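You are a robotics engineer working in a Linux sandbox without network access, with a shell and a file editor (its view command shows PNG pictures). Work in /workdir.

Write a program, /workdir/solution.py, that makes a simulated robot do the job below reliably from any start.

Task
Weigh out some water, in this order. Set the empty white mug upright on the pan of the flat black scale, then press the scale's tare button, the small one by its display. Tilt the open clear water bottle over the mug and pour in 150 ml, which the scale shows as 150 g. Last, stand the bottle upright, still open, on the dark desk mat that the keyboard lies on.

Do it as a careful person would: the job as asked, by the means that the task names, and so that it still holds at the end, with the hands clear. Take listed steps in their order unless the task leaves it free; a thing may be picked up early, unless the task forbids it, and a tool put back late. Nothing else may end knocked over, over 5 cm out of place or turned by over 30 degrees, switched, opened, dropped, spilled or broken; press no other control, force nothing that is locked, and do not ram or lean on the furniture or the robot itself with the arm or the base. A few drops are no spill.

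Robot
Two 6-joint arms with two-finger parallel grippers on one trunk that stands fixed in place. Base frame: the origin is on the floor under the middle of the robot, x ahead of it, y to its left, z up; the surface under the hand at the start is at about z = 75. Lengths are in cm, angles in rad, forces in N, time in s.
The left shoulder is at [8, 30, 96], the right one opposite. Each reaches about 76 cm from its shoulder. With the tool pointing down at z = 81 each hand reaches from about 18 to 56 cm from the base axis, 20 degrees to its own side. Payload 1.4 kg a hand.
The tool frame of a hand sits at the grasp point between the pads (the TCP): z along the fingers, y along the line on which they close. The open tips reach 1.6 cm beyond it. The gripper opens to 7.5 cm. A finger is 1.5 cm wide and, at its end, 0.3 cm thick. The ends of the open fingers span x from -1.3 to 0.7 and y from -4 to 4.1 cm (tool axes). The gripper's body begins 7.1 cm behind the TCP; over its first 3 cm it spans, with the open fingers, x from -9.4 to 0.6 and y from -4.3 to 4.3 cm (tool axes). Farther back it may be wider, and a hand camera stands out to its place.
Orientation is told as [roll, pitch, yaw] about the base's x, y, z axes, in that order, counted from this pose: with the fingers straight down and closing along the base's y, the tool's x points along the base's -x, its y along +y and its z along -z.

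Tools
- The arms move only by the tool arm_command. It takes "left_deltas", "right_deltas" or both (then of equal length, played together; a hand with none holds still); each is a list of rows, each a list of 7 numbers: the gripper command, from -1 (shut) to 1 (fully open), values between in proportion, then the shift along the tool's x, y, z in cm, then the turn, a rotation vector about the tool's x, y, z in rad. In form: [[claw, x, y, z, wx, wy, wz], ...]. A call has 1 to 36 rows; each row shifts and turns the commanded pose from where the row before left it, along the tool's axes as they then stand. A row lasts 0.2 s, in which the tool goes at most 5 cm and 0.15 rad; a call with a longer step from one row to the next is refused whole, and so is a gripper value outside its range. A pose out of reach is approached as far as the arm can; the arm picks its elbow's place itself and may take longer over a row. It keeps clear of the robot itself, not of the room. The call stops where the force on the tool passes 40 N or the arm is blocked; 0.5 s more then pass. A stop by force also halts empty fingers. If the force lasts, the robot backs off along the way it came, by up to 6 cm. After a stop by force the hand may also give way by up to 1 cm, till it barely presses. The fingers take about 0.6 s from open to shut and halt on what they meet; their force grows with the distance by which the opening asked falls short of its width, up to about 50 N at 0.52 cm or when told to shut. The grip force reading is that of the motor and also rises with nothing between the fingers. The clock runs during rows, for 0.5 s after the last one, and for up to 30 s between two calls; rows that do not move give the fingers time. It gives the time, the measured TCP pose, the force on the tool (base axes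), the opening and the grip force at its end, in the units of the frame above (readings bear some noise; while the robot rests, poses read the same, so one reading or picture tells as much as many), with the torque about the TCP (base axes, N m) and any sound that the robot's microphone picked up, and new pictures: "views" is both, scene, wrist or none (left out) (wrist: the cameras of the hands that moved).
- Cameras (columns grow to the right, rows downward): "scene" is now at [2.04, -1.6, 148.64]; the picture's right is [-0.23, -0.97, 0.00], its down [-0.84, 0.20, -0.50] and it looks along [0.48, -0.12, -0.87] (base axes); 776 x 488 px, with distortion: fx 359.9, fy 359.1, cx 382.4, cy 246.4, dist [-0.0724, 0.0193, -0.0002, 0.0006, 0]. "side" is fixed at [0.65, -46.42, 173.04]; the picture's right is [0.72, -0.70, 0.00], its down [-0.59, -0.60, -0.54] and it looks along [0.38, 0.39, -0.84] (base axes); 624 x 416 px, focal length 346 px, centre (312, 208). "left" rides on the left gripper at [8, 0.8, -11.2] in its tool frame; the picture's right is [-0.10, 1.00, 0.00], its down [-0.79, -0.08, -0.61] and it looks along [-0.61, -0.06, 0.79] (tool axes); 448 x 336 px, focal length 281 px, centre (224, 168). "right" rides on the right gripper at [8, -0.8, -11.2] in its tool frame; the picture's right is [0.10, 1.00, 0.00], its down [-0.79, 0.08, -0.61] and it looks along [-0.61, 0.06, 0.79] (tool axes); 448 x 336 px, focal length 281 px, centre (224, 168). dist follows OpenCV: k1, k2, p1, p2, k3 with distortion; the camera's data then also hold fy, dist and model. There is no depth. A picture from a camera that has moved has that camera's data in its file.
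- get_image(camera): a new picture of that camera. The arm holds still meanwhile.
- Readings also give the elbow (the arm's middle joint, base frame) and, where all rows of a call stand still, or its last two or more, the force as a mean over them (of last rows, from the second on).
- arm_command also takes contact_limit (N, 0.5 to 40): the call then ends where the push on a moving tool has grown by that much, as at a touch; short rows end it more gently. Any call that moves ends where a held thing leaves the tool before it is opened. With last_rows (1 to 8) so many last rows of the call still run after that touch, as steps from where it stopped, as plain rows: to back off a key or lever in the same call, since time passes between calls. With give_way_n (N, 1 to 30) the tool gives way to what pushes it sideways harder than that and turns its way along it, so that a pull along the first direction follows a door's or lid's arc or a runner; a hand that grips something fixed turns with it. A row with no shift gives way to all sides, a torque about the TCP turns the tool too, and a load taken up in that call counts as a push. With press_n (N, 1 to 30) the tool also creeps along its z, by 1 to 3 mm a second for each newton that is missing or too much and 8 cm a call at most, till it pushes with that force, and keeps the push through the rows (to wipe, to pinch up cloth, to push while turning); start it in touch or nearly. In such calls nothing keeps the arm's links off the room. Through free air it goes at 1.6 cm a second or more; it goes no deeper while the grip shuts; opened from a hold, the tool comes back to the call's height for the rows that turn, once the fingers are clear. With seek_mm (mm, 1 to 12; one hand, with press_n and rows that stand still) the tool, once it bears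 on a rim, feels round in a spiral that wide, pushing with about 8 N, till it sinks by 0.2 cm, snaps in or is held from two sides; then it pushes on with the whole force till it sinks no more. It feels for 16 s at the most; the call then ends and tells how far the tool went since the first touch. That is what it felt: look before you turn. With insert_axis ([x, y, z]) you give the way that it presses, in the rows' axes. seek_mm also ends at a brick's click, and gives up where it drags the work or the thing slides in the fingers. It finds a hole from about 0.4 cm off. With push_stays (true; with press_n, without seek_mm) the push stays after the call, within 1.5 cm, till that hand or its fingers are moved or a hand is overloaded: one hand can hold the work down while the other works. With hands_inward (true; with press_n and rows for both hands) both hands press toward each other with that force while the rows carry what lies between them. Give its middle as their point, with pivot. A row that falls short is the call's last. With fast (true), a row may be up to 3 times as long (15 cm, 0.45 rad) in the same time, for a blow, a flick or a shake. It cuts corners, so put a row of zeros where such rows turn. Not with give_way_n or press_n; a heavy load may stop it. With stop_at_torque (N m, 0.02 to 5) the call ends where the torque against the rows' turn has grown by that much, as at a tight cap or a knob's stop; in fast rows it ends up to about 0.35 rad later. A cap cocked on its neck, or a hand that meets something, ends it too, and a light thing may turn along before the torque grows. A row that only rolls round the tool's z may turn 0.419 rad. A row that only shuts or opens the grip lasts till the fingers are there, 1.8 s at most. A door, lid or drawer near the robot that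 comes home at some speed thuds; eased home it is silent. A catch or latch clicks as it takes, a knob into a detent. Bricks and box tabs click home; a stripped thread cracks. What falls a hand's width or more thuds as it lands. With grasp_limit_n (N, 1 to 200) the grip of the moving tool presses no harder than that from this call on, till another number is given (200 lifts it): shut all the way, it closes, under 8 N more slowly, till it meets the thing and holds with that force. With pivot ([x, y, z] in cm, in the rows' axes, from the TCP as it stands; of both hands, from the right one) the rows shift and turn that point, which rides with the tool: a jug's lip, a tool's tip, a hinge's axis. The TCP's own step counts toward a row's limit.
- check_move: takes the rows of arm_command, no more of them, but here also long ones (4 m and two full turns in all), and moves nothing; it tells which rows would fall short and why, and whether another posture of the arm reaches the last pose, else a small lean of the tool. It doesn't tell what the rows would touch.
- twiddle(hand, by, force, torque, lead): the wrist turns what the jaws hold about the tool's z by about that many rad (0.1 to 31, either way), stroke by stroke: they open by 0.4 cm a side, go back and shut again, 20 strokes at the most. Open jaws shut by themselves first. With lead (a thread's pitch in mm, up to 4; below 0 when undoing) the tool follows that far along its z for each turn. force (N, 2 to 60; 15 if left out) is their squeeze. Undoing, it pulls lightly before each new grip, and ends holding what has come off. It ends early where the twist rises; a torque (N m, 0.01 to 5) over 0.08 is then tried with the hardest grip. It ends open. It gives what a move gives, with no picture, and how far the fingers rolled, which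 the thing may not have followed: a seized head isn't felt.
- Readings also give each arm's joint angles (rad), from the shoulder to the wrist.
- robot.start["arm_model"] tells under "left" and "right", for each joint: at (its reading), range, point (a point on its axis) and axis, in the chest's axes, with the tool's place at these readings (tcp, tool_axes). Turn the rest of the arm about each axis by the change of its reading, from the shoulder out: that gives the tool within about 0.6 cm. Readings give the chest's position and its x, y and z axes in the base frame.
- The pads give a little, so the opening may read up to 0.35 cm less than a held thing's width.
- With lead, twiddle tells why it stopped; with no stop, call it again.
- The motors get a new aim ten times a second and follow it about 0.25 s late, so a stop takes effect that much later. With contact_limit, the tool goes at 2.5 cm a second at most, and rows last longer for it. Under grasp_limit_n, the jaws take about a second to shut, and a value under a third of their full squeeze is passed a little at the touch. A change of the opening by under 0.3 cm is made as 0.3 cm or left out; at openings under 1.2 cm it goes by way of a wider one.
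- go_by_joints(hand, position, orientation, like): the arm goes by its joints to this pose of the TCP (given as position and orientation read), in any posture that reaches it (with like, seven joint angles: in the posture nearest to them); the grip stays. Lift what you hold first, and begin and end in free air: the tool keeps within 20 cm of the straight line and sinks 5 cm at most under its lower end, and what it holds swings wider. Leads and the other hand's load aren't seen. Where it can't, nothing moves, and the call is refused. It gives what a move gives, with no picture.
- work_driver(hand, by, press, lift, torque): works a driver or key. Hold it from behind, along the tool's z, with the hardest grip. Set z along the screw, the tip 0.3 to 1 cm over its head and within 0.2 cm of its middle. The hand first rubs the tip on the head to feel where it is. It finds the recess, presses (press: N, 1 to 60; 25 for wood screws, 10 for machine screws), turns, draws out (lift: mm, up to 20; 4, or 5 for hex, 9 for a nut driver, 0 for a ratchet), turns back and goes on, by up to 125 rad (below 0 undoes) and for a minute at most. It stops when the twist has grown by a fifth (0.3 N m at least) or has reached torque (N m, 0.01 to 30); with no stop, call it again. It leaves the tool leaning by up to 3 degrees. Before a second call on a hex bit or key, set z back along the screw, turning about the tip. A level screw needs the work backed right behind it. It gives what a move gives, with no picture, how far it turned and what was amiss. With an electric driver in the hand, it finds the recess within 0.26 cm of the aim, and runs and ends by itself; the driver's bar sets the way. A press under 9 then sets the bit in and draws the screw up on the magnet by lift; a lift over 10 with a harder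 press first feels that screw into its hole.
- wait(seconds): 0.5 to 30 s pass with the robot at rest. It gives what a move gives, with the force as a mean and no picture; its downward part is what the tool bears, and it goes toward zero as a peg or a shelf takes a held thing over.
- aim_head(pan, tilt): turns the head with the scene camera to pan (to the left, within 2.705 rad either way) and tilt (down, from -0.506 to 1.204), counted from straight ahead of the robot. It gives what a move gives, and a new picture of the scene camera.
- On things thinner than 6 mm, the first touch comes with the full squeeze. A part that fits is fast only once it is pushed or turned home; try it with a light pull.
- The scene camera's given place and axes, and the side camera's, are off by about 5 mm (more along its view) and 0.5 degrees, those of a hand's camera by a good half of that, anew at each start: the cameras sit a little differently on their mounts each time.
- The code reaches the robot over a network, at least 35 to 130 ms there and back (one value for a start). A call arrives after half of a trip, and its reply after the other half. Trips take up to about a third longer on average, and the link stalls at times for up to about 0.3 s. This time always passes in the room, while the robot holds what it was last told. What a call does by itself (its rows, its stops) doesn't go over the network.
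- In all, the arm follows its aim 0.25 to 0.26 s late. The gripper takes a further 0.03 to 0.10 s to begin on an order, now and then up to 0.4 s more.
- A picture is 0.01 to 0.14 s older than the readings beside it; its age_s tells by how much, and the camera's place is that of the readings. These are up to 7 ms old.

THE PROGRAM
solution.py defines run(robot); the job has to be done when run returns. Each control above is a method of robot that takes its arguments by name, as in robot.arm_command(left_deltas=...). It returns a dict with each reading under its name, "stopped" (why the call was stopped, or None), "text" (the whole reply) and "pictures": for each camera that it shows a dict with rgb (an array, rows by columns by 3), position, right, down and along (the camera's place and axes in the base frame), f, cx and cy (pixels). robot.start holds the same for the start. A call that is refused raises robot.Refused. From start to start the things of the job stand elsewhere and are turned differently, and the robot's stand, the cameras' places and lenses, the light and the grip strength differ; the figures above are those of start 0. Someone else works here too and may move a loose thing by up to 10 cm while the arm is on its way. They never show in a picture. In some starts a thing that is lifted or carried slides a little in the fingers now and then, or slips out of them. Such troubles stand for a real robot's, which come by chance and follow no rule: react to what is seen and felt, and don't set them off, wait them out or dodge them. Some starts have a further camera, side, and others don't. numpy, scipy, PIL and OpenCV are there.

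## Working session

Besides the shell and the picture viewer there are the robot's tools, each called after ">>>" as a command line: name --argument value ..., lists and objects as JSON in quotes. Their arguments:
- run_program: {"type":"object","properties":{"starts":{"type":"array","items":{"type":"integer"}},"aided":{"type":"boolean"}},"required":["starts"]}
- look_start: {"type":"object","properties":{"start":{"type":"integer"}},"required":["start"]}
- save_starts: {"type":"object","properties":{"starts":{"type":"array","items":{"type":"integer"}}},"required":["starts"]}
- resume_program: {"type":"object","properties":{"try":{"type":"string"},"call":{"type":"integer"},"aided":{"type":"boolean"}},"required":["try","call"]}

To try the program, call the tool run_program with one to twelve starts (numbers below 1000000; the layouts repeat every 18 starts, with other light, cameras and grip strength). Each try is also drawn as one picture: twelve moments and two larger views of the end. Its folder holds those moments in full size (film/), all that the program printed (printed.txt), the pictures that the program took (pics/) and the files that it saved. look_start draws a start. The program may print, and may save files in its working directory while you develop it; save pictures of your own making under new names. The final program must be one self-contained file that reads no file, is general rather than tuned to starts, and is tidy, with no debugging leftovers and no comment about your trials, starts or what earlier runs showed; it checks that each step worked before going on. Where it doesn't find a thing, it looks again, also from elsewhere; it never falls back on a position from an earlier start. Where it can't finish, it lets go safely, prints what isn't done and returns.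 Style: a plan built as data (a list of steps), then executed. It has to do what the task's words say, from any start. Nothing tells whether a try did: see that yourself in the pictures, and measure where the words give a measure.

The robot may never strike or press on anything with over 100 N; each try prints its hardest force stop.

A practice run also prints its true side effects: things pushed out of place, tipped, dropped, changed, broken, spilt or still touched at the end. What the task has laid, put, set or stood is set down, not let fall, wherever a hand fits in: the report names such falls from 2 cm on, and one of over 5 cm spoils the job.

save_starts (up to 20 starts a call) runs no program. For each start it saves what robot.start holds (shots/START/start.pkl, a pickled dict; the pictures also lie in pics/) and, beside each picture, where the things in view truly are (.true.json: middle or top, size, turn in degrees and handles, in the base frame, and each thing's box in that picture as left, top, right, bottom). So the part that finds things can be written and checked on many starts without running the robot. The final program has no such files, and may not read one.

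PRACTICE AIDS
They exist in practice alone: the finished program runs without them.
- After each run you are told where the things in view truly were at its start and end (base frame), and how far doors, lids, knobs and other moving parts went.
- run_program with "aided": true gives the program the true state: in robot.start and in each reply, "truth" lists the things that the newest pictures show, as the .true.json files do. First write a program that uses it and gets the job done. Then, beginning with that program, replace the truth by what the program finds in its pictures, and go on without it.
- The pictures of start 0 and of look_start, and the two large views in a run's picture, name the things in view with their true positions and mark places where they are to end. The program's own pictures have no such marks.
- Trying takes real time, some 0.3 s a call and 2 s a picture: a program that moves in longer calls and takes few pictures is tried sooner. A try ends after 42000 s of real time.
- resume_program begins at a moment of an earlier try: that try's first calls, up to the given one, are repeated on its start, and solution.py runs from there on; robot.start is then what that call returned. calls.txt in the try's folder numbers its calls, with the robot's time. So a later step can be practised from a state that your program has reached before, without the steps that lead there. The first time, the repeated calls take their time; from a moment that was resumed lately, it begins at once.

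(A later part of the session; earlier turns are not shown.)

```bash
cd /workdir/dev; cat src/a_head.py src/b_kin.py
```

```text
"""Weigh out 150 g of water: mug onto the scale, tare, pour, bottle onto the desk mat.

Lengths are in cm and angles in rad.  Poses are 4 x 4 matrices in the robot's base frame.
"""
import itertools
from dataclasses import dataclass, field

import cv2
import numpy as np
from scipy import ndimage
from scipy.optimize import least_squares
from scipy.spatial.transform import Rotation

TARGET_G = 150
HANDS = ("left", "right")
UP = np.array([0.0, 0.0, 1.0])

# Sizes of the things of the job.
DESK_Z = 75.0
MUG_R, MUG_H = 3.9, 9.5
BOTTLE_R, BOTTLE_H = 3.2, 21.3
BOTTLE_SIDE = ((0, 13.6, 19.3, BOTTLE_H), (BOTTLE_R, BOTTLE_R, 1.3, 1.3))     # heights and radii
LABEL = (6.0, 11.3)                         # lower and upper edge of the bottle's label
RING_R, RING_H = 1.4, 19.9                  # the yellow ring round its neck
SCALE_H = 1.8
DISPLAY, DISPLAY_SIZE = np.array([-10.6, 0, 0]), (2.55, 6.2)     # from the middle of the pan
BUTTON = np.array([-10.4, -5.5, 0.3])


class Trouble(Exception):
    """A step did not work."""


# ---------------------------------------------------------------- geometry

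def unit(v):
    v = np.asarray(v, float)
    return v / np.linalg.norm(v, axis=-1, keepdims=True)


def wrap(angle):
    return (angle + np.pi) % (2 * np.pi) - np.pi


def heading(angle):
    return np.array([np.cos(angle), np.sin(angle), 0.0])


def bearing(v):
    return np.arctan2(v[1], v[0])


def at_height(p, z):
    return np.array([p[0], p[1], z], float)


def turn(rotvec):
    return Rotation.from_rotvec(rotvec).as_matrix()


def frame(axes=None, origin=(0, 0, 0)):
    pose = np.eye(4)
    if axes is not None:
        pose[:3, :3] = axes
    pose[:3, 3] = origin
    return pose


def apply(pose, points):
    return np.asarray(points, float) @ pose[:3, :3].T + pose[:3, 3]


def shifted(pose, shift):
    return frame(origin=shift) @ pose


def tool_axes(yaw, dip):
    """Fingers that point to `yaw`, `dip` below the horizon, and close level."""
    z = np.cos(dip) * heading(yaw) - np.sin(dip) * UP
    y = heading(yaw + np.pi / 2)
    return np.column_stack([np.cross(y, z), y, z])


def tool_pose(axes, point, target):
    """The pose with these axes that has `point` (tool frame) at `target`."""
    return frame(axes, np.asarray(target, float) - axes @ np.asarray(point, float))


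def difference(a, b):
    """Shift and rotation vector that lead from pose a to pose b, in a's axes."""
    step = np.linalg.inv(a) @ b
    return step[:3, 3], Rotation.from_matrix(step[:3, :3]).as_rotvec()


def between(a, b, cm=1.5, rad=0.08):
    """Poses on the straight way from a (left out) to b."""
    shift, rot = difference(a, b)
    n = max(1, int(np.ceil(max(np.linalg.norm(shift) / cm, np.linalg.norm(rot) / rad))))
    return [a @ frame(turn(rot * k / n), shift * k / n) for k in range(1, n + 1)]


# ---------------------------------------------------------------- arm model

def hand_balls(opening):
    """Balls (x, y, z, radius) in the tool frame that cover a hand; the last four are its camera."""
    balls = [(-4.4, 0, z, 3.1) for z in (-17, -14, -11)]
    balls += [(x, y, -8.3, 1.6) for x in (-8.2, -5.8, -3.3, -0.8) for y in (-3, 0, 3)]
    for z, back, r, n in ((1.1, -0.5, 0.5, 1), (-0.1, -2.0, 0.6, 2), (-1.5, -3.2, 0.7, 3),
                          (-3.0, -4.5, 0.85, 3), (-4.6, -6.8, 1.0, 4), (-6.2, -8.9, 1.15, 5)):
        balls += [(x, side * (opening / 2 + r), z, r) for x in np.linspace(back, 0.5 - r, n) for side in (-1, 1)]
    balls += [(x, 0, -12.2, 1.2) for x in (0.5, 3, 5.5)] + [(8.7, 0, -11.9, 2.1)]
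    return np.array(balls, float)


class Kinematics:
    """One arm: swivel, shoulder, elbow, wrist pitch, wrist yaw and roll, measured on arm_model."""

    def __init__(self, model, chest):
        used = [0, 1, 3, 4, 5, 6]
        point = np.array(model["point"])[used] + chest
        axis, at = np.array(model["axis"])[used], np.array(model["at"])[used]
        out = np.cross(axis[1], UP)
        upper, fore = point[2] - point[1], point[3] - point[2]
        along = np.cross(axis[1], axis[4])
        wrist = point[3] + ((point[4] - point[3]) @ along) * along
        self.base = at_height(point[0], point[1][2])
        self.offset = (point[1] - point[0]) @ out
        self.upper, self.fore = np.linalg.norm(upper), np.linalg.norm(fore)
        self.crook = np.arctan2(fore @ out, fore[2]) - at[1] - at[2]
        self.neck = np.linalg.norm(wrist - point[3])
        self.tcp = np.array(model["tool_axes"]) @ (np.array(model["tcp"]) + chest - wrist)
        limits = np.array(model["range"])[used]
        limits[4] -= limits[4].mean()
        limits[0] = -2.3, 2.3
        self.low, self.high = limits.T

    @staticmethod
    def ray(swivel, angle):
        return np.stack([np.sin(angle) * np.cos(swivel), np.sin(angle) * np.sin(swivel), np.cos(angle)], -1)

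    def chain(self, q):
        """For rows of joint angles: the points and axes along the arm, and the tool's poses."""
        swivel, a, b, c, yaw, roll = np.atleast_2d(q).T
        shoulder = self.base + self.offset * self.ray(swivel, np.pi / 2 + 0 * a)
        elbow = shoulder + self.upper * self.ray(swivel, a)
        corner = elbow + 6 * self.ray(swivel, a + b - np.pi / 2)
        pitch = elbow + self.fore * self.ray(swivel, a + b + self.crook)
        along, across = self.ray(swivel, a + b + c), self.ray(swivel, a + b + c + np.pi / 2)
        wrist = pitch + self.neck * along
        z = np.cos(yaw)[:, None] * along + np.sin(yaw)[:, None] * np.cross(along, across)
        x = np.cos(roll)[:, None] * across + np.sin(roll)[:, None] * np.cross(z, across)
        poses = np.tile(np.eye(4), (len(a), 1, 1))
        poses[:, :3, :3] = np.stack([x, np.cross(z, x), z], -1)
        poses[:, :3, 3] = wrist + poses[:, :3, :3] @ self.tcp
        return shoulder, elbow, corner, pitch, wrist, across, poses

    def poses(self, q):
        return self.chain(q)[-1]

    def joints(self, poses):
        """Joint angles for each pose, elbow up; NaN where the arm is too short."""
        poses = np.asarray(poses).reshape(-1, 4, 4)
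        x, z = poses[:, :3, 0], poses[:, :3, 2]
        wrist = poses[:, :3, 3] - poses[:, :3, :3] @ self.tcp - self.base
        swivel = np.arctan2(wrist[:, 1], wrist[:, 0])
        out = self.ray(swivel, np.pi / 2 + 0 * swivel)
        total = np.arctan2((z * out).sum(1), z[:, 2]) % (2 * np.pi)
        along, across = self.ray(swivel, total), self.ray(swivel, total + np.pi / 2)
        yaw = np.arcsin(np.clip((z * np.cross(along, across)).sum(1), -1, 1))
        roll = np.arctan2((x * np.cross(z, across)).sum(1), (x * across).sum(1))
        pitch = wrist - self.neck * along - self.offset * out
        r, h = (pitch * out).sum(1), pitch[:, 2]
        with np.errstate(invalid="ignore"):
            bend = np.arccos((r * r + h * h - self.upper ** 2 - self.fore ** 2) / (2 * self.upper * self.fore))
        a = np.arctan2(r, h) - np.arctan2(self.fore * np.sin(bend), self.upper + self.fore * np.cos(bend))
        b = bend - self.crook
        return np.stack([swivel, a, b, total - a - b, yaw, roll], -1)

    def slack(self, q):
        """How far each posture is from a joint's end or a singular one; below 0 if out of reach."""
        q = np.atleast_2d(q)
        ends = np.minimum(q - self.low, self.high - q).min(1)
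        wrist = self.chain(np.nan_to_num(q))[4]
        singular = np.minimum.reduce([q[:, 2] + self.crook - 0.3, 1.45 - abs(q[:, 4]),
                                      (np.linalg.norm((wrist - self.base)[:, :2], axis=1) - 11) / 20])
        return np.nan_to_num(np.minimum(ends, singular), nan=-1)

    def balls(self, q, carried):
        """Centres and radii of balls that cover the arm and, last, `carried` (tool frame)."""
        shoulder, elbow, corner, pitch, wrist, across, poses = self.chain(np.nan_to_num(q))
        links = [(shoulder + (elbow - shoulder) * t, 4.0) for t in (0.25, 0.5, 0.75)] + [(elbow, 4.8)]
        links += [(corner + (pitch - corner) * t, 3.8) for t in (0, 0.25, 0.5, 0.75, 1)]
        links += [((pitch + wrist) / 2, 3.4), (wrist - 4.5 * across, 3.6), (wrist - 7.5 * across, 3.8)]
        hand = carried[:, :3] @ poses[:, :3, :3].transpose(0, 2, 1) + poses[:, None, :3, 3]
        centres = np.concatenate([np.stack([c for c, _ in links], 1), hand], 1)
        return centres, np.concatenate([[r for _, r in links], carried[:, 3]])


LINK_BALLS, UPPER_BALLS = 12, 3


def box_distance(points, low, high):
    beyond = np.maximum(np.subtract(low, points), np.subtract(points, high))
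    return np.linalg.norm(np.maximum(beyond, 0), axis=-1) + np.minimum(beyond.max(-1), 0)


def column_distance(points, centre, radius, top):
    side = np.linalg.norm(points[..., :2] - np.asarray(centre)[:2], axis=-1) - radius
    above = points[..., 2] - top
    return np.hypot(np.maximum(side, 0), np.maximum(above, 0)) + np.minimum(np.maximum(side, above), 0)


@dataclass
class Space:
    """What one arm has to keep clear of."""
    arm: Kinematics
    carried: np.ndarray                              # balls of the hand and its load
    columns: list = field(default_factory=list)      # (centre, radius, top) of standing things
    others: tuple = None                             # balls of the other arm
    floor: float = DESK_Z

    def clearance(self, q):
        centres, radii = self.arm.balls(q, self.carried)
        gaps = [box_distance(centres, (-9, -44, 79), (16, 44, 86.4)), column_distance(centres, (-3, 0), 4, 200)]
        gaps += [column_distance(centres, *column) for column in self.columns]
        gap = (np.min(gaps, 0) - radii).min(1)
        gap = np.minimum(gap, (centres[..., 2] - radii)[:, UPPER_BALLS:].min(1) - self.floor)
        hand, hand_radii = centres[:, LINK_BALLS - 3:], radii[LINK_BALLS - 3:]
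        gap = np.minimum(gap, (column_distance(hand, self.arm.base, 5.5, 100) - hand_radii).min(1))
        pairs = [(hand, hand_radii, centres[:, :UPPER_BALLS], radii[:UPPER_BALLS]),
                 (centres[:, LINK_BALLS + 15:], radii[LINK_BALLS + 15:], centres[:, 3:7], radii[3:7])]
        if self.others is not None:
            pairs.append((centres, radii + 1, *self.others))
        for a, ra, b, rb in pairs:
            squares = (a * a).sum(-1)[:, :, None] + (b * b).sum(-1)[:, None] - 2 * a @ b.transpose(0, 2, 1)
            gap = np.minimum(gap, (np.sqrt(np.maximum(squares, 0)) - ra[:, None] - rb).min((1, 2)))
        return gap
```

```bash
cd /workdir/dev; cat src/c_motion.py src/d_view.py
```

```text
# ---------------------------------------------------------------- paths

MIN_SLACK = 0.06


def joint_line(a, b, step=0.05):
    return np.linspace(a, b, 2 + int(np.abs(b - a).max() / step))


def find_path(start, goal, passable, sample, tries=600):
    """Corners of a way between two points of a search space, by two trees that grow together."""
    if passable(start, goal):
        return [start, goal]
    rng = np.random.default_rng(0)
    trees = [[(start, None)], [(goal, None)]]

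    def grow(tree, point, reach):
        near = min(range(len(tree)), key=lambda i: np.linalg.norm(tree[i][0] - point))
        origin = tree[near][0]
        point = origin + (point - origin) * min(1, reach / (np.linalg.norm(point - origin) + 1e-9))
        if not passable(origin, point):
            return False
        tree.append((point, near))
        return True

    def branch(tree):
        points, index = [], len(tree) - 1
        while index is not None:
            point, index = tree[index]
            points.append(point)
        return points

    for k in range(tries):
        one, other = trees[k % 2], trees[1 - k % 2]
        if grow(one, sample(rng), rng.uniform(0.2, 1.0)) and grow(other, one[-1][0], np.inf):
            corners = branch(trees[0])[::-1] + branch(trees[1])[1:]
            for _ in range(30):
                fine = np.concatenate([np.linspace(a, b, 4)[:-1] for a, b in zip(corners, corners[1:])] + [[goal]])
                i, j = np.sort(rng.choice(len(fine), 2, replace=False))
                if i // 3 < (j - 1) // 3 and passable(fine[i], fine[j]):
                    corners = corners[:(i + 2) // 3] + [fine[i], fine[j]] + corners[j // 3 + 1:]
            return corners
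    return None


def plan_way(space, start, goal, to_joints, sample, margin):
    """Joint angles along a free way.  Near its ends it may be as tight as the ends are."""
    ends = to_joints(np.array([start, goal]))
    tight, stiff = space.clearance(ends) - 0.3, space.arm.slack(ends) - 0.02
    if not np.isfinite(ends).all():
        return None

    def passable(a, b):
        points = joint_line(a, b)
        away = np.linalg.norm(points[:, None] - np.array([start, goal]), axis=-1)
        q = to_joints(points)
        return bool((space.arm.slack(q) >= np.minimum(MIN_SLACK, (stiff + 0.3 * away).min(1))).all()
                    and (space.clearance(q) >= np.minimum(margin, (tight + 4 * away).min(1))).all())

    corners = find_path(start, goal, passable, sample)
    if corners is None:
        return None
    return to_joints(np.concatenate([joint_line(a, b) for a, b in zip(corners, corners[1:])]))


# ---------------------------------------------------------------- the robot

class Hand:
    """One arm with its gripper and camera."""

    def __init__(self, rig, name):
        self.rig, self.name = rig, name
        self.arm = Kinematics(rig.reading["arm_model"][name], np.array(rig.reading["chest position"]))
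        self.opening = 7.5          # the opening last asked for
        self.camera = np.linalg.inv(self.pose) @ View(rig.reading["pictures"][name]).pose
        self.load = None            # balls of what it holds, in the tool frame

    def read(self, what):
        return np.array(self.rig.reading[f"{self.name}_{what}"])

    @property
    def pose(self):
        axes = Rotation.from_euler("xyz", self.read("orientation")).as_matrix() @ np.diag([-1.0, 1, -1])
        return frame(axes, self.read("position"))

    @property
    def q(self):
        return self.arm.joints(self.pose)[0]

    @property
    def width(self):
        return float(self.read("gripper_width"))

    def shape(self, opening=None):
        balls = hand_balls(self.width if opening is None else opening)
        return balls if self.load is None else np.vstack([balls, self.load])

    def balls(self):
        centres, radii = self.arm.balls(self.q, self.shape())
        return centres[0], radii

    def space(self, columns=(), shape=None, floor=DESK_Z):
        other = next(hand for hand in self.rig.hands.values() if hand is not self)
        centres, radii = other.balls()
        return Space(self.arm, self.shape() if shape is None else shape, list(columns), (centres[None], radii), floor)

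    def send(self, steps, **options):
        """Play (shift, rotation vector) steps; tells whether they ran to their end."""
        claw = float(np.clip(self.opening / 3.75 - 1, -1, 1))
        rows = [[claw, *map(float, shift), *map(float, rot)] for shift, rot in steps]
        for k in range(0, len(rows), 36):
            if self.rig.call("arm_command", **{f"{self.name}_deltas": rows[k:k + 36]}, **options)["stopped"]:
                return False
        return True

    def grip(self, opening, **options):
        self.opening = opening
        self.send([(np.zeros(3), np.zeros(3))] * 2, **options)

    def follow(self, poses, speed=1.0, **options):
        """Go through these poses, easing in and out; speed 1 is 15 cm or 0.6 rad a second."""
        poses = [self.pose, *poses]
        steps = [difference(a, b) for a, b in zip(poses, poses[1:])]
        cost = [max(np.linalg.norm(s) / 3.0, np.linalg.norm(r) / 0.12, 1e-6) / speed for s, r in steps]
        marks = np.concatenate([[0], np.cumsum(cost)])
        n = int(np.ceil(marks[-1] + min(2.0, marks[-1])))
        pace = np.minimum(np.minimum(np.arange(1, n + 1), np.arange(n, 0, -1)), 3)
        aims = [poses[0]]
        for mark in np.cumsum(pace) / pace.sum() * marks[-1]:
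            k = min(np.searchsorted(marks, mark) - 1, len(steps) - 1)
            part = (mark - marks[k]) / cost[k]
            aims.append(poses[k] @ frame(turn(steps[k][1] * part), steps[k][0] * part))
        return self.send([difference(a, b) for a, b in zip(aims, aims[1:])], **options)

    def settle(self, goal, within=0.25):
        """Make up for the sag and friction of the joints."""
        for _ in range(3):
            shift, rot = difference(self.pose, goal)
            if np.linalg.norm(shift) < within and np.linalg.norm(rot) < within / 10:
                return
            if np.linalg.norm(shift) > 4 or not self.follow([goal], 0.5):
                raise Trouble(f"the {self.name} hand did not get where it should")

    def move(self, poses, speed=1.0, within=0.6):
        if not self.follow(poses, speed):
            raise Trouble(f"the {self.name} hand was stopped: {self.rig.reading['stopped']}")
        self.settle(poses[-1], within)

    def line(self, goal, speed=0.6, within=0.25):
        self.move(between(self.pose, goal), speed, within)

    def travel(self, goal, space, within=0.6):
        """Take the empty hand to a pose round whatever stands in the way."""
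        start, end = self.q, self.arm.joints(goal)[0]
        low = np.maximum(np.minimum(start, end) - 0.8, self.arm.low)
        high = np.minimum(np.maximum(start, end) + 0.8, self.arm.high)
        for margin in (4.0, 2.5, 1.5):
            way = plan_way(space, start, end, lambda q: q, lambda rng: rng.uniform(low, high), margin)
            if way is not None:
                return self.move(list(self.arm.poses(way)), 1.0, within)
        raise Trouble(f"the {self.name} hand finds no free way")

    def carry(self, goal, space, speed, margin=1.5):
        """Take the load to a pose without tipping it: the hand only shifts and turns about the vertical."""
        here = self.pose
        spin = wrap(bearing(goal[:3, 1]) - bearing(here[:3, 1]))
        start, end = np.append(here[:3, 3] / 20, 0), np.append(goal[:3, 3] / 20, spin)

        def poses(points):
            result = np.tile(np.eye(4), (len(points), 1, 1))
            result[:, :3, :3], result[:, :3, 3] = turn(points[:, 3:] * UP) @ here[:3, :3], points[:, :3] * 20
            return result

        for rise in (0.0, 0.25):
            low, high = np.minimum(start, end) - (0.7, 0.7, 0, 0.7), np.maximum(start, end) + (0.7, 0.7, rise, 0.7)
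            way = plan_way(space, start, end, lambda p: self.arm.joints(poses(p)), lambda rng: rng.uniform(low, high), margin)
            if way is not None:
                return self.move([*self.arm.poses(way[:-1]), goal], speed, 0.4)
        raise Trouble(f"the {self.name} hand finds no free way for its load")

    def rise(self, top=100.5):
        """Draw the hand straight up, leaning it outward only as far as the wrist needs."""
        here = self.pose
        out = unit(at_height(here[:3, 3] - self.arm.base, 0))
        poses = []
        for z in np.arange(here[2, 3] + 1, top + 0.5):
            leans = [frame(turn(np.cross(out, UP) * a) @ here[:3, :3], at_height(here[:3, 3], z) + 6 * a * out)
                     for a in np.arange(0, 1, 0.02)]
            poses.append(leans[int(np.argmax(self.arm.slack(self.arm.joints(leans)) > 0.1))])
        if poses:
            self.move(poses, 0.7, 1.0)


class Rig:
    """The robot with its latest readings."""

    def __init__(self, robot):
        self.robot, self.reading = robot, dict(robot.start)
        self.room_cameras = [name for name in ("scene", "side") if name in robot.start["pictures"]]
        self.hands = {name: Hand(self, name) for name in HANDS}

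    def call(self, tool, **arguments):
        try:
            reply = getattr(self.robot, tool)(**arguments)
        except self.robot.Refused as refusal:
            raise Trouble(f"{tool} was refused: {refusal}") from refusal
        self.reading.update(reply)
        return reply

    def wait(self, seconds):
        self.call("wait", seconds=seconds)

    def look(self, camera):
        return View(self.call("get_image", camera=camera)["pictures"][camera])


# ---------------------------------------------------------------- pictures

class View:
    """A picture with its camera."""

    def __init__(self, picture):
        self.rgb = np.ascontiguousarray(picture["rgb"])
        self.pose = frame(np.column_stack([picture[k] for k in ("right", "down", "along")]), picture["position"])
        self.focal = np.array([picture["f"], picture.get("fy", picture["f"])])
        self.centre = np.array([picture["cx"], picture["cy"]]) - 0.5
        self.dist = np.array(picture.get("dist", np.zeros(5)), float)

    @property
    def eye(self):
        return self.pose[:3, 3]

    def depth(self, points):
        return (np.asarray(points, float) - self.eye) @ self.pose[:3, 2]

    def project(self, points):
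        local = (np.asarray(points, float) - self.eye) @ self.pose[:3, :3]
        x, y = np.moveaxis(local[..., :2] / np.maximum(local[..., 2:], 1e-3), -1, 0)
        k1, k2, p1, p2, _ = self.dist
        r2 = np.minimum(x * x + y * y, 3)
        gain = 1 + k1 * r2 + k2 * r2 * r2
        bent = [x * gain + 2 * p1 * x * y + p2 * (r2 + 2 * x * x), y * gain + p1 * (r2 + 2 * y * y) + 2 * p2 * x * y]
        return np.stack(bent, -1) * self.focal + self.centre

    def rays(self, pixels):
        flat = ((np.asarray(pixels, float) - self.centre) / self.focal).reshape(-1, 1, 2)
        flat = cv2.undistortPoints(flat, np.eye(3), self.dist).reshape(np.shape(pixels))
        return unit(np.concatenate([flat, np.ones_like(flat[..., :1])], -1) @ self.pose[:3, :3].T)

    def on_level(self, pixels, z):
        rays = self.rays(pixels)
        return self.eye + rays * ((z - self.eye[2]) / rays[..., 2:])

    def inside(self, pixels, border=0):
        size = np.array(self.rgb.shape[1::-1]) - 1
        return ((pixels >= border) & (pixels <= size - border)).all(-1)

    def sample(self, image, points):
        """The values of `image` where these points show."""
        pixels = np.clip(self.project(points), -1e4, 1e4).astype(np.float32)
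        flat = pixels.reshape(-1, pixels.shape[-2], 2)
        values = cv2.remap(image, flat, None, cv2.INTER_LINEAR)
        return values.reshape(pixels.shape[:-1] + image.shape[2:])
```

```bash
cd /workdir/dev; cat src/g_plan.py exp2.py devtools.py
```

```text
# ---------------------------------------------------------------- choosing poses

CLUTTER_Z = DESK_Z + 1.8                    # top of the flat things that lie about
PINCH = np.array([-1.2, 0, -0.85])          # the point of the fingers that meets the mug's rim
TIP = np.array([-0.3, 0, 1.6])
PINCH_OPENING = 4.2
LIFT = 3.4
TILTS = np.radians([0, 12, 24, 36, 48, 56, 64, 72, 80, 88, 96, 102])


def merit(space, poses, roomy=3.0):
    """Ease of each row of poses: 1 or more if it is roomy, below 0 if it is not to be tried."""
    poses = np.asarray(poses)
    q = space.arm.joints(poses).reshape(len(poses), -1, 6)
    value = (space.arm.slack(q.reshape(-1, 6)).reshape(q.shape[:2]).min(1) - MIN_SLACK) / 0.2
    for k in np.array_split(np.flatnonzero(value > 0), 1 + (value > 0).sum() * q.shape[1] // 200):
        if len(k):
            gap = space.clearance(q[k].reshape(-1, 6)).reshape(len(k), -1).min(1)
            value[k] = np.minimum(value[k], (gap - 0.15 * roomy) / (0.85 * roomy))
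    return np.minimum(value, 1 + 0.1 * (value - 1))


def sight_gap(eye, points, centres, radii):
    """By how much the lines of sight from `eye` to the points miss all of the balls."""
    lines = np.asarray(points, float) - eye
    along = np.clip(lines @ (centres - eye).T / (lines * lines).sum(-1)[..., None], 0, 1)
    misses = np.linalg.norm(along[..., None] * lines[..., None, :] - (centres - eye), axis=-1) - radii
    return misses.min(-1)


@dataclass
class Mug:
    foot: np.ndarray
    handle: float

    @property
    def rim(self):
        return self.foot + MUG_H * UP

    @property
    def columns(self):
        return [(self.foot, MUG_R, self.rim[2]), (self.foot + 5.7 * heading(self.handle), 2.0, self.rim[2] - 0.5)]

    @property
    def balls(self):
        return np.array([[*(self.foot + h * UP), MUG_R] for h in (3.9, 7.0)]
                        + [[*(self.foot + 5.7 * heading(self.handle) + 5.5 * UP), 2.6]])


def bottle_columns(foot):
    return [(foot, BOTTLE_R, foot[2] + 15), (foot, 2.6, foot[2] + 17.5), (foot, 1.8, foot[2] + BOTTLE_H)]


def balls_in(pose, balls):
    """Balls of the base frame as the tool at `pose` sees them."""
    return np.column_stack([apply(np.linalg.inv(pose), balls[:, :3]), balls[:, 3]])


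@dataclass
class MugGrip:
    """A pinch of the mug's wall from above, `side` round from its handle."""
    side: float
    facing: float
    dip: float

    def pose(self, mug):
        where = mug.handle + self.side
        return tool_pose(tool_axes(where + self.facing, self.dip), PINCH, mug.rim + (MUG_R - 0.25) * heading(where))


def plan_mug(space, mug, scale):
    """The best pinch for this arm, and how the mug is to stand on the pan: (merit, grip, goal)."""
    grips = [MugGrip(*g) for g in itertools.product(np.radians(np.arange(60, 301, 15)), (-np.pi / 2, np.pi / 2),
                                                   np.radians([70, 82, 58]))]
    picks = merit(space, [[shifted(g.pose(mug), h * UP) for h in (0, 7)] for g in grips])
    options = [(g, pick, Mug(scale[:3, 3], mug.handle + spin), spin) for g, pick in zip(grips, picks) if pick > 0
               for spin in np.radians(np.arange(-105, 106, 15))]
    if not options:
        return -1, None, None
    puts = merit(space, [[shifted(g.pose(goal), h * UP) for h in (0, 6)] for g, _, goal, _ in options])
    aside = bearing(scale[:3, 0]) - 0.3
    scores = [min(pick, put) - 0.1 * abs(spin) - 0.6 * abs(g.dip - np.radians(70))
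              - 0.15 * max(0, 1.6 - abs(wrap(g.side))) - 0.25 * max(0, abs(wrap(goal.handle - aside)) - 1.2)
              if put > 0 else -9 for (g, pick, goal, spin), put in zip(options, puts)]
    k = int(np.argmax(scores))
    return min(options[k][1], puts[k]), options[k][0], options[k][2]


def plan_press(space, button):
    """The best axes for the shut fingers on the button: (merit, axes)."""
    options = list(itertools.product(np.radians(np.arange(-180, 180, 10)), np.radians([80, 70, 60])))
    values = merit(space, [[tool_pose(tool_axes(*o), TIP, button + h * UP) for h in (0, 3, 6)] for o in options], 4)
    k = int(np.argmax(np.where(values > 0, values - [0.4 * abs(o[1] - 1.3) for o in options], -9)))
    return values[k], tool_axes(*options[k])


@dataclass
class BottleGrip:
    """A grip round the bottle, `height` above its foot, with the fingers `dip` below the horizon."""
    dip: float
    height: float
    depth: float = 0.3

    def point(self, height):
        """The point of the bottle's axis at this height, in the tool frame."""
        return np.array([0, 0, -self.depth]) + tool_axes(0, self.dip)[2] * (height - self.height)

    def pose(self, foot, yaw):
        return tool_pose(tool_axes(yaw, self.dip), self.point(0), foot)

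    @property
    def balls(self):
        heights = (3.2, 5.5, 8, 10.5, 13, 15, 16.7, 18.3, 20)
        return np.array([[*self.point(h), np.interp(h, *BOTTLE_SIDE) + 0.25 * (h > 4)] for h in heights])

    @property
    def shape(self):
        return np.vstack([hand_balls(2 * BOTTLE_R), self.balls])


BOTTLE_GRIPS = [BottleGrip(np.radians(dip), height) for dip, height in ((21, 8.8), (25, 8.4), (15, 10.2), (25, 9.8))]


@dataclass
class Approach:
    """The way of the open hand to a grip on the bottle, rising by `slope` as it backs off."""
    grip: BottleGrip
    yaw: float
    slope: float

    def pose(self, foot, back=0.0):
        return shifted(self.grip.pose(foot, self.yaw), back * (self.slope * UP - heading(self.yaw)))


def plan_approach(space, grip, foot, facing):
    """The best approach to a bottle that stands at `foot`: (merit, approach)."""
    options = [Approach(grip, yaw, slope) for yaw in np.radians(np.arange(-180, 180, 5)) for slope in (0.15, 0.5, 1.0)]
    values = merit(space, [[o.pose(foot, back) for back in (0, 2.5, 5, 7.5)] + [shifted(o.pose(foot), LIFT * UP)]
                           for o in options], 2.5)
    cost = np.array([0.12 * abs(wrap(o.yaw - facing)) + 0.25 * o.slope for o in options])
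    k = int(np.argmax(np.where(values > 0, values - cost, -9)))
    return values[k], options[k]


@dataclass
class Pour:
    """The bottle tips towards `toward`; upright, the fingers point `twist` round from there."""
    grip: BottleGrip
    toward: float
    twist: float
    mouths: np.ndarray = None       # where the mouth is at each of TILTS, from the middle of the mug's rim

    def __post_init__(self):
        mouths, shape, mouth = [], self.grip.shape, self.grip.point(BOTTLE_H)
        for tilt in TILTS:
            back = np.interp(np.degrees(tilt), (0, 48, 64, 90), (10.5, 1.5, 1.0, 1.2))
            centres = (shape[:, :3] - mouth) @ self.axes(tilt).T - back * heading(self.toward)
            side = np.maximum(np.linalg.norm(centres[:, :2], axis=1) - MUG_R, 0)
            reach = shape[:, 3] + 1.9
            over_mug = (np.sqrt(np.maximum(reach ** 2 - side ** 2, 0)) - centres[:, 2])[side < reach]
            over_pan = shape[:, 3] + 2.4 - MUG_H - centres[:, 2]
            mouths.append(max(*over_mug, *over_pan) * UP - back * heading(self.toward))
        self.mouths = np.array(mouths)

    def axes(self, tilt):
        return turn(tilt * heading(self.toward + np.pi / 2)) @ tool_axes(self.toward + self.twist, self.grip.dip)

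    def mouth(self, rim, tilt):
        return rim + np.array([np.interp(tilt, TILTS, values) for values in self.mouths.T])

    def pose(self, rim, tilt):
        return tool_pose(self.axes(tilt), self.grip.point(BOTTLE_H), self.mouth(rim, tilt))


def plan_pour(space, grip, mug, scale):
    """The best way to tip the bottle over the mug, best from the side away from the display: (merit, pour)."""
    options = [Pour(grip, toward, twist) for toward in np.radians(np.arange(-180, 180, 10))
               for twist in np.radians([45, 60, 75, -45, -60, -75])]
    values = merit(space, [[o.pose(mug.rim, tilt) for tilt in TILTS] for o in options], 1.8)
    cost = np.array([0.5 * max(0, np.cos(o.toward - bearing(scale[:3, 0])) + 0.2)
                     + 0.4 * abs(abs(o.twist) - np.radians(68)) for o in options])
    k = int(np.argmax(np.where(values > 0, values - cost, -9)))
    return values[k], options[k]


def plan_look(hand, space, targets, distances, elevations, blocks=None, also=None):
    """Poses, the best first, from which the hand's camera sees all targets past its own fingers.

    It stands off from the first target by `distances` and `elevations` (each a range), `blocks` are
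    balls that may hide them, and `also` adds to the score of each place of the camera."""
    rng, n = np.random.default_rng(1), 12000
    targets = np.asarray(targets, float)
    away, elevation = rng.uniform(*distances, n), rng.uniform(*np.radians(elevations), n)
    eyes = targets[0] + away[:, None] * Kinematics.ray(rng.uniform(-np.pi, np.pi, n), np.pi / 2 - elevation)
    along = unit(unit(targets - eyes[:, None]).mean(1) + rng.normal(0, 0.2, (n, 3)))
    right = unit(np.cross(UP, along))
    right = unit(right + np.tan(rng.uniform(-1.2, 1.2, (n, 1))) * np.cross(along, right))
    cameras = np.tile(np.eye(4), (n, 1, 1))
    cameras[:, :3, :3], cameras[:, :3, 3] = np.stack([right, np.cross(along, right), along], -1), eyes
    poses = cameras @ np.linalg.inv(hand.camera)
    seen = (targets - eyes[:, None]) @ cameras[:, :3, :3]
    border = (np.array([0.67, 0.53]) - abs(np.arctan2(seen[..., :2], seen[..., 2:]))).min((1, 2))
    keep = (border > 0.03) & (space.arm.slack(space.arm.joints(poses)) > 0.12)
    poses, eyes, border, seen = poses[keep], eyes[keep], border[keep], seen[keep]
    fingers = space.carried[:-4]
    past = sight_gap(hand.camera[:3, 3], apply(hand.camera, seen), fingers[:, :3], fingers[:, 3]).min(1) / 15
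    score = np.minimum(np.minimum(border, past) / 0.12, 1)
    if blocks is not None:
        gaps = [sight_gap(eye, targets, blocks[:, :3], blocks[:, 3]).min() for eye in eyes]
        score = np.minimum(score, np.array(gaps) / 1.5)
    poses, eyes, score = poses[score > 0], eyes[score > 0], score[score > 0]
    if not len(poses):
        return []
    ease = merit(space, poses[:, None], 4.5)
    total = np.minimum(score, ease) - 0.04 * abs(space.arm.joints(poses) - hand.q).max(1) + (also(eyes) if also else 0)
    return [poses[k] for k in np.argsort(-total) if ease[k] > 0.25]


def circle(centre, radius, n=8):
    return centre + radius * Kinematics.ray(np.arange(n) * 2 * np.pi / n, np.full(n, np.pi / 2))


def display_corners(scale):
    return apply(scale, DISPLAY + np.array([(1, 1, 0), (1, -1, 0), (-1, -1, 0), (-1, 1, 0)]) * (*DISPLAY_SIZE, 0) / 2)


def plan_watch(hand, columns, scale, mug, pour, pourer):
    """Poses from which the free hand sees the display and the bottle's mouth over the mug."""
    tipped = [pour.pose(mug.rim, tilt) for tilt in np.radians([0, 25, 50, 70, 90])]
    centres, radii = pourer.arm.balls(pourer.arm.joints(tipped), pour.grip.shape)
    space = hand.space(columns, hand_balls(7.5), CLUTTER_Z)
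    space.others = centres.reshape(1, -1, 3), np.tile(radii, len(tipped))
    blocks = np.column_stack([centres[2:, :-5].reshape(-1, 3), np.tile(radii[:-5] - 0.6, 3)])
    display, mouth = apply(scale, DISPLAY), pour.mouth(mug.rim, 1.2)

    def good_light(eyes):
        hidden = np.array([sight_gap(eye, display_corners(scale), mug.balls[:, :3], mug.balls[:, 3]).min() for eye in eyes])
        return -0.04 * np.linalg.norm(eyes - display, axis=1) + 2 * np.minimum(hidden - 1.5, 0)

    targets = [display, *display_corners(scale), mug.rim, mouth - 1.5 * heading(pour.toward), mouth]
    return plan_look(hand, space, targets, (20, 32), (53, 72), blocks, good_light)


def run(robot):
    try: go(robot)
    except Exception: log(traceback.format_exc()); print("FAILED",traceback.format_exc()[-420:])
def go(robot):
    rig=Rig(robot); L,R=rig.hands['left'],rig.hands['right']
    def st(tag,h): log(tag,rig.reading['time_s'],h.pose[:3,3],'F',h.read('wrist_force'),'w',h.width,h.read('grasp_force'),rig.reading['stopped'])
    def tr(n):
        t=true(rig,n); log("   true",n,t and [t[k] for k in("centre","yaw","tilt","foot_top_z")]); return t
    t=true(rig,'parts scale pan'); scale=frame(turn(UP*np.radians(t['yaw']+90)),t['top'])
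    m=true(rig,'mug'); mug=Mug(at_height(m['centre'],75),np.radians(m['yaw'])); bot=at_height(true(rig,'water bottle')['centre'],75)
    L.rise(); R.rise()
    for h,s in((L,1),(R,-1)): h.travel(h.arm.poses([s*.9,-.45,1.5,1.3,0,0])[0],h.space(floor=97))
    rig.tag='parked'; rig.look('scene'); rig.look('side')
    v,g,goal=plan_mug(R.space(bottle_columns(bot),hand_balls(4.2),CLUTTER_Z),mug,scale)
    R.opening=PINCH_OPENING; cols=bottle_columns(bot)
    R.travel(shifted(g.pose(mug),7*UP),R.space(cols+mug.columns,floor=CLUTTER_Z)); rig.tag='mug7'; rig.look('right')
    R.line(shifted(g.pose(mug),4*UP)); rig.tag='mug4'; rig.look('right')
    R.line(g.pose(mug)); st('at mug',R); rig.tag='mug0'; rig.look('right')
    R.grip(0); st('shut',R); P=R.pose; R.load=balls_in(P,mug.balls); rig.look('right'); tr('mug')
    R.line(shifted(P,LIFT*UP),.4); st('lifted',R); rig.tag='muglift'; rig.look('right'); tr('mug')
    G=g.pose(goal); R.carry(shifted(G,1.6*UP),R.space(cols),.6); st('over',R); rig.look('right'); tr('mug')
    R.follow(between(R.pose,shifted(G,-.3*UP)),.25,contact_limit=10); st('down',R)
    R.grip(PINCH_OPENING); R.load=None; rig.look('right'); tr('mug')
    R.line(shifted(R.pose,7*UP),within=1); rig.tag='mugput'; rig.look('right'); m=tr('mug'); mug=goal if hasattr(robot,'reply') else Mug(at_height(m['centre'],76.8),np.radians(m['yaw']))
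    cols+=mug.columns; R.opening=0; btn=apply(scale,BUTTON); v,A=plan_press(R.space(cols,hand_balls(0),70),btn)
    R.travel(tool_pose(A,TIP,btn+5*UP),R.space(cols,floor=CLUTTER_Z)); rig.tag='btn5'; rig.look('right')
    R.line(tool_pose(A,TIP,btn+1.5*UP)); rig.tag='btn1.5'; rig.look('right'); st('hover',R)
    R.follow(between(R.pose,tool_pose(A,TIP,btn-.9*UP)),.25,contact_limit=14); st('pressed',R); log(apply(R.pose,TIP)); rig.tag='btn0'; rig.look('right'); log(true(rig,'parts scale tare button'))
    R.line(tool_pose(A,TIP,btn+5*UP),within=1); rig.tag='btn5'; rig.look('right')
    grip=BOTTLE_GRIPS[0]; R.opening=7.5
    sp=Space(L.arm,grip.shape,mug.columns,floor=CLUTTER_Z); v,pour=plan_pour(sp,grip,mug,scale)
    t=time.process_time(); W=plan_watch(R,cols,scale,mug,pour,L); log('watch',len(W),time.process_time()-t,W[0])
    R.travel(W[0],R.space(cols,hand_balls(7.5),CLUTTER_Z)); rig.tag='watch'; rig.look('right'); bot=at_height(tr('water bottle')['centre'],75) if true(rig,'water bottle') else bot
    v,ap=plan_approach(L.space(mug.columns),grip,bot,pour.toward+pour.twist)
    L.travel(ap.pose(bot,7.5),L.space(bottle_columns(bot)+mug.columns)); rig.tag='bot7.5'; rig.look('left'); tr('water bottle')
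    L.line(ap.pose(bot,4.2),.4); rig.tag='bot4.2'; rig.look('left')
    L.line(ap.pose(bot,2),.3); rig.tag='bot2'; rig.look('left')
    L.line(ap.pose(bot),.3); rig.tag='bot0'; rig.look('left'); tr('water bottle'); st('at bottle',L)
    L.grip(0,grasp_limit_n=25); st('shut',L); rig.tag='botshut'; rig.look('left'); tr('water bottle'); L.load=grip.balls
    L.line(shifted(ap.pose(bot),LIFT*UP),.3); st('lifted',L); rig.tag='botlift'; rig.look('left'); tr('water bottle')
    L.carry(pour.pose(mug.rim,0),L.space(mug.columns),.5); st('ready',L); rig.tag='ready'; rig.look('left'); tr('water bottle')
    L.move([pour.pose(mug.rim,a) for a in np.radians(np.arange(4,49,4))],.5,.3); rig.tag='tilt48'
    for c in('left','right','scene','side'): rig.look(c)
    tr('water bottle'); st('48',L); last=pour.pose(mug.rim,np.radians(48))
    for a in (52,55,58,61,64,67,70,72,74,76,78,80,82):
        nxt=pour.pose(mug.rim,np.radians(a)); L.send([difference(last,nxt)]); last=nxt; rig.tag=f'tilt{a}'
        up=L.pose[:3,:3]@tool_axes(0,grip.dip)[2]
        for k in range(1 if a<64 else 3):
            rig.look('right'); t=true(rig,'water bottle'); log(a,np.degrees(np.arccos(up[2])).round(2),_n[0],rig.reading['time_s'],t and t['tilt'])
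            if a>=64 and k<2: rig.wait(.5 if k==0 else 1.5)
    for c in('left','scene','side'): rig.look(c)
    L.move([pour.pose(mug.rim,a) for a in np.radians(np.arange(80,-1,-4))],.5,.5); rig.tag='back'; rig.look('right'); rig.look('left')
    spot=apply(scale,(13,27,-1.5)); v,ap=plan_approach(L.space(mug.columns,hand_balls(7.5)),grip,spot,pour.toward+pour.twist)
    L.carry(shifted(ap.pose(spot),2.5*UP),L.space(mug.columns),.5); st('over',L)
    L.follow(between(L.pose,shifted(ap.pose(spot),-.4*UP)),.25,contact_limit=10); st('down',L); rig.tag='stood'; rig.look('left'); tr('water bottle')
    L.grip(7.5); L.load=None; rig.look('left'); tr('water bottle')
    L.line(ap.pose(spot,8),.3,1); rig.look('left'); tr('water bottle'); rig.look('scene'); rig.look('side')

# ---- development only
import pickle, sys, time, traceback
np.set_printoptions(precision=2,suppress=True,linewidth=200)
_log=open('log.txt','w'); _n=[0]
def log(*a): print(*a,file=_log,flush=True)
_call=Rig.call
def _logged(self,tool,**k):
    r=_call(self,tool,**k); _n[0]+=1
    if r.get('pictures'):
        d={a:b for a,b in self.reading.items() if a not in('arm_model',)}; d['tag']=getattr(self,'tag','')
        pickle.dump(d,open(f"shot_{_n[0]:03d}_{'_'.join(r['pictures'])}.pkl",'wb'))
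    if r.get('stopped') or 'reach' in r['text'] or 'sound' in r['text'] or 'heard' in r['text']:
        log('   call',_n[0],tool,r.get('stopped'),[l for l in r['text'].split('\n') if not any(l.startswith(p) for p in('left_','right_','chest','time','head','left joints','right joints'))])
    return r
Rig.call=_logged
def true(rig,name):
    for t in rig.reading.get('truth',[]):
        if t['name']==name: return t
def cam_in_tool(hand,picture):
    return np.linalg.inv(hand.pose)@View(picture).pose
```

>>> resume_program --try "007_start1" --call 113 --aided true

```text
start 1: the program ran to its end; ended at 196 s after 136 calls; force stops 0; side effects: water tipped; spilled 8 ml or g; water is still touched; something was spilt; picture: runs/008_start1/film.png
truly, at the start (base frame, cm): mug middle [47.3, -23.6, 79.7], turned -47.0 degrees; parts scale pan top [44.8, -1.0, 76.8], turned -90.0 degrees; parts scale tare button middle [34.4, -6.5, 76.9], slid to -0.0 (shut 0.0, open 0.2); water bottle middle [42.4, 16.8, 85.6], turned -88.0 degrees; desk mat middle [65.9, 36.5, 75.1], turned -93.0 degrees; lid middle [35.0, 35.0, 75.6], turned -90.0 degrees; space bar middle [62.4, 45.8, 76.2], slid to -0.0 (shut 0.0, open 0.2); Alt Gr key middle [65.5, 40.8, 76.2], slid to -0.0 (shut 0.0, open 0.2); right Ctrl key middle [66.7, 39.0, 76.2], slid to -0.0 (shut 0.0, open 0.2); Alt key middle [59.4, 50.6, 76.2], slid to -0.0 (shut 0.0, open 0.2); left arrow key middle [67.3, 37.2, 76.2], slid to -0.0 (shut 0.0, open 0.2); Menu key middle [58.4, 52.2, 76.1], slid to -0.0 (shut 0.0, open 0.2); down arrow key middle [68.2, 35.6, 76.2], slid to -0.0 (shut 0.0, open 0.2); parts scale middle [43.0, -1.0, 75.9], turned -90.0 degrees; N key middle [64.9,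 45.2, 76.4], slid to -0.0 (shut 0.0, open 0.2); B key middle [63.9, 46.7, 76.4], slid to -0.0 (shut 0.0, open 0.2)
truly, at the end (base frame, cm): mug middle [46.2, -2.6, 81.5], turned -43.0 degrees; parts scale pan top [44.8, -1.0, 76.8], turned -90.0 degrees; parts scale tare button middle [34.4, -6.5, 76.9], slid to -0.0 (shut 0.0, open 0.2); water bottle middle [51.3, 9.2, 92.6], turned -44.0 degrees; desk mat middle [65.9, 36.5, 75.1], turned -93.0 degrees; memory card middle [62.8, 9.8, 75.1], turned -50.0 degrees; parts scale middle [43.0, -1.0, 75.9], turned -90.0 degrees; memory card middle [67.8, 10.4, 75.1], turned -108.0 degrees; blue backup stick middle [72.5, 3.7, 75.4], turned 20.0 degrees; spare drive middle [73.8, 10.0, 75.1], turned -66.0 degrees; orange rescue stick middle [77.2, 2.7, 75.4], turned -15.0 degrees; right arrow key middle [69.3, 34.0, 76.2], slid to -0.0 (shut 0.0, open 0.2); lid middle [35.0, 35.0, 75.6], turned -90.0 degrees; down arrow key middle [68.2, 35.6, 76.2], slid to -0.0 (shut 0.0, open 0.2); up arrow key middle [69.1, 36.1, 76.3], slid to -0.0 (shut 0.0, open 0.2); left arrow key middle [67.3, 37.2, 76.2], slid to -0.0 (shut 0.0, open 0.2)
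truly, parts that move: parts scale tare button slides from 0 (shut) to 2 (open) mm: -0 at the start, -0 to 2 on the way, -0 at the end; space bar slides from 0 (shut) to 2 (open) mm: -0 at the start, -0 to -0 on the way, -0 at the end; Alt Gr key slides from 0 (shut) to 2 (open) mm: -0 at the start, -0 to -0 on the way, -0 at the end; right Ctrl key slides from 0 (shut) to 2 (open) mm: -0 at the start, -0 to -0 on the way, -0 at the end; Alt key slides from 0 (shut) to 2 (open) mm: -0 at the start, -0 to -0 on the way, -0 at the end; left arrow key slides from 0 (shut) to 2 (open) mm: -0 at the start, -0 to -0 on the way, -0 at the end; Menu key slides from 0 (shut) to 2 (open) mm: -0 at the start, -0 to -0 on the way, -0 at the end; down arrow key slides from 0 (shut) to 2 (open) mm: -0 at the start, -0 to -0 on the way, -0 at the end
```

```bash
cd /workdir/runs; ls; ls 008_start1 | head -20; cat 008_start1/log.txt; cat /workdir/dev/show.py /workdir/dev/lib.py
```

```text
002_start10
004_start1
005_start4
006_start1
007_start1
008_start1
calls.txt
film
film.png
log.txt
pics
printed.txt
shot_003_right.pkl
shot_005_right.pkl
shot_006_right.pkl
shot_007_right.pkl
shot_008_right.pkl
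shot_009_right.pkl
shot_011_right.pkl
shot_013_right.pkl
shot_015_right.pkl
shot_017_right.pkl
shot_019_right.pkl
shot_021_right.pkl
shot_023_right.pkl
shot_025_right.pkl
['stopped', 'text', 'time_s', 'left_position', 'left_orientation', 'left_wrist_force', 'left_wrist_torque', 'left_gripper_width', 'left_grasp_force', 'left_joint angles', 'left_elbow', 'right_position', 'right_orientation', 'right_wrist_force', 'right_wrist_torque', 'right_gripper_width', 'right_grasp_force', 'right_joint angles', 'right_elbow', 'chest position', 'chest axes', 'taken', 'truth', 'pictures', 'arm_model']
78 111.8 74 [-2.1  1.9  0.8] 5.4
83 128.9 79 [ 0.2  0.  -1.6] 5.4
86 145.6 83 [-0.7  0.4 -1.3] 5.4
79 154.1 76 [ 0.  -0.4 -3.9] 5.4
88 162.6 85 [-0.8  0.2 -1.9] 5.4
90 170.6 87 [-1.7  1.6 -1. ] 5.4
92 178.7 89 [ 0.5  1.1 -2.1] 5.37
80 185.0 77 [-0.8  0.2 -4.7] 5.37
from lib import *
import re
run,cam,pat,cols,sc=sys.argv[1],sys.argv[2],sys.argv[3],int(sys.argv[4]),float(sys.argv[5])
ims=[]
for d in shots(run):
    for c,p in d['pictures'].items():
        name=os.path.basename(d['file'])[5:8]+' '+d['tag']
        if re.search(cam,c) and re.search(pat,name):
            im=cv2.resize(p['rgb'],None,fx=sc,fy=sc,interpolation=cv2.INTER_AREA if sc<1 else cv2.INTER_CUBIC); cv2.putText(im,name,(3,14),0,.5,(255,255,0)); ims.append(im)
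tile(ims,cols); print(len(ims))
import glob as _g
for _f in sorted(_g.glob('/workdir/dev/src/*.py')): exec(compile(open(_f).read(),_f,'exec'))
import geo
np.set_printoptions(precision=2,suppress=True,linewidth=200)
import pickle, glob, os, sys, time
def shots(run,cam=None):
    out=[]
    for f in sorted(glob.glob(f'/workdir/runs/{run}*/shot_*.pkl')):
        d=pickle.load(open(f,'rb')); d['file']=f
        if cam is None or cam in d['pictures']: out.append(d)
    return out
def tile(ims,cols,out='m1.png'):
    ims=[np.dstack([i]*3) if i.ndim==2 else i for i in ims]
    h=max(i.shape[0] for i in ims); w=max(i.shape[1] for i in ims); rows=(len(ims)+cols-1)//cols
    M=np.zeros((rows*h,cols*w,3),np.uint8)
    for k,i in enumerate(ims): M[k//cols*h:k//cols*h+i.shape[0],k%cols*w:k%cols*w+i.shape[1]]=i
    cv2.imwrite('/workdir/dev/'+out,M[...,::-1])
def plane(view,o,a,b,ra,rb,k,grid=True,gamma=.7):
    A,B=np.meshgrid(np.arange(*ra,1/k),np.arange(*rb,1/k)); im=view.sample(view.rgb,np.array(o)+A[...,None]*a+B[...,None]*b)
    im=(255*(im/255.)**gamma).astype(np.uint8)
    if grid:
        for i in range(int(np.ceil(ra[0])),int(ra[1])+1):
            for j in range(int(np.ceil(rb[0])),int(rb[1])+1):
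                cv2.circle(im,(int(round((i-ra[0])*k)),int(round((j-rb[0])*k))),2 if i%5==0 and j%5==0 else 0,(255,0,0) if i or j else (0,255,0),-1)
    return im
```

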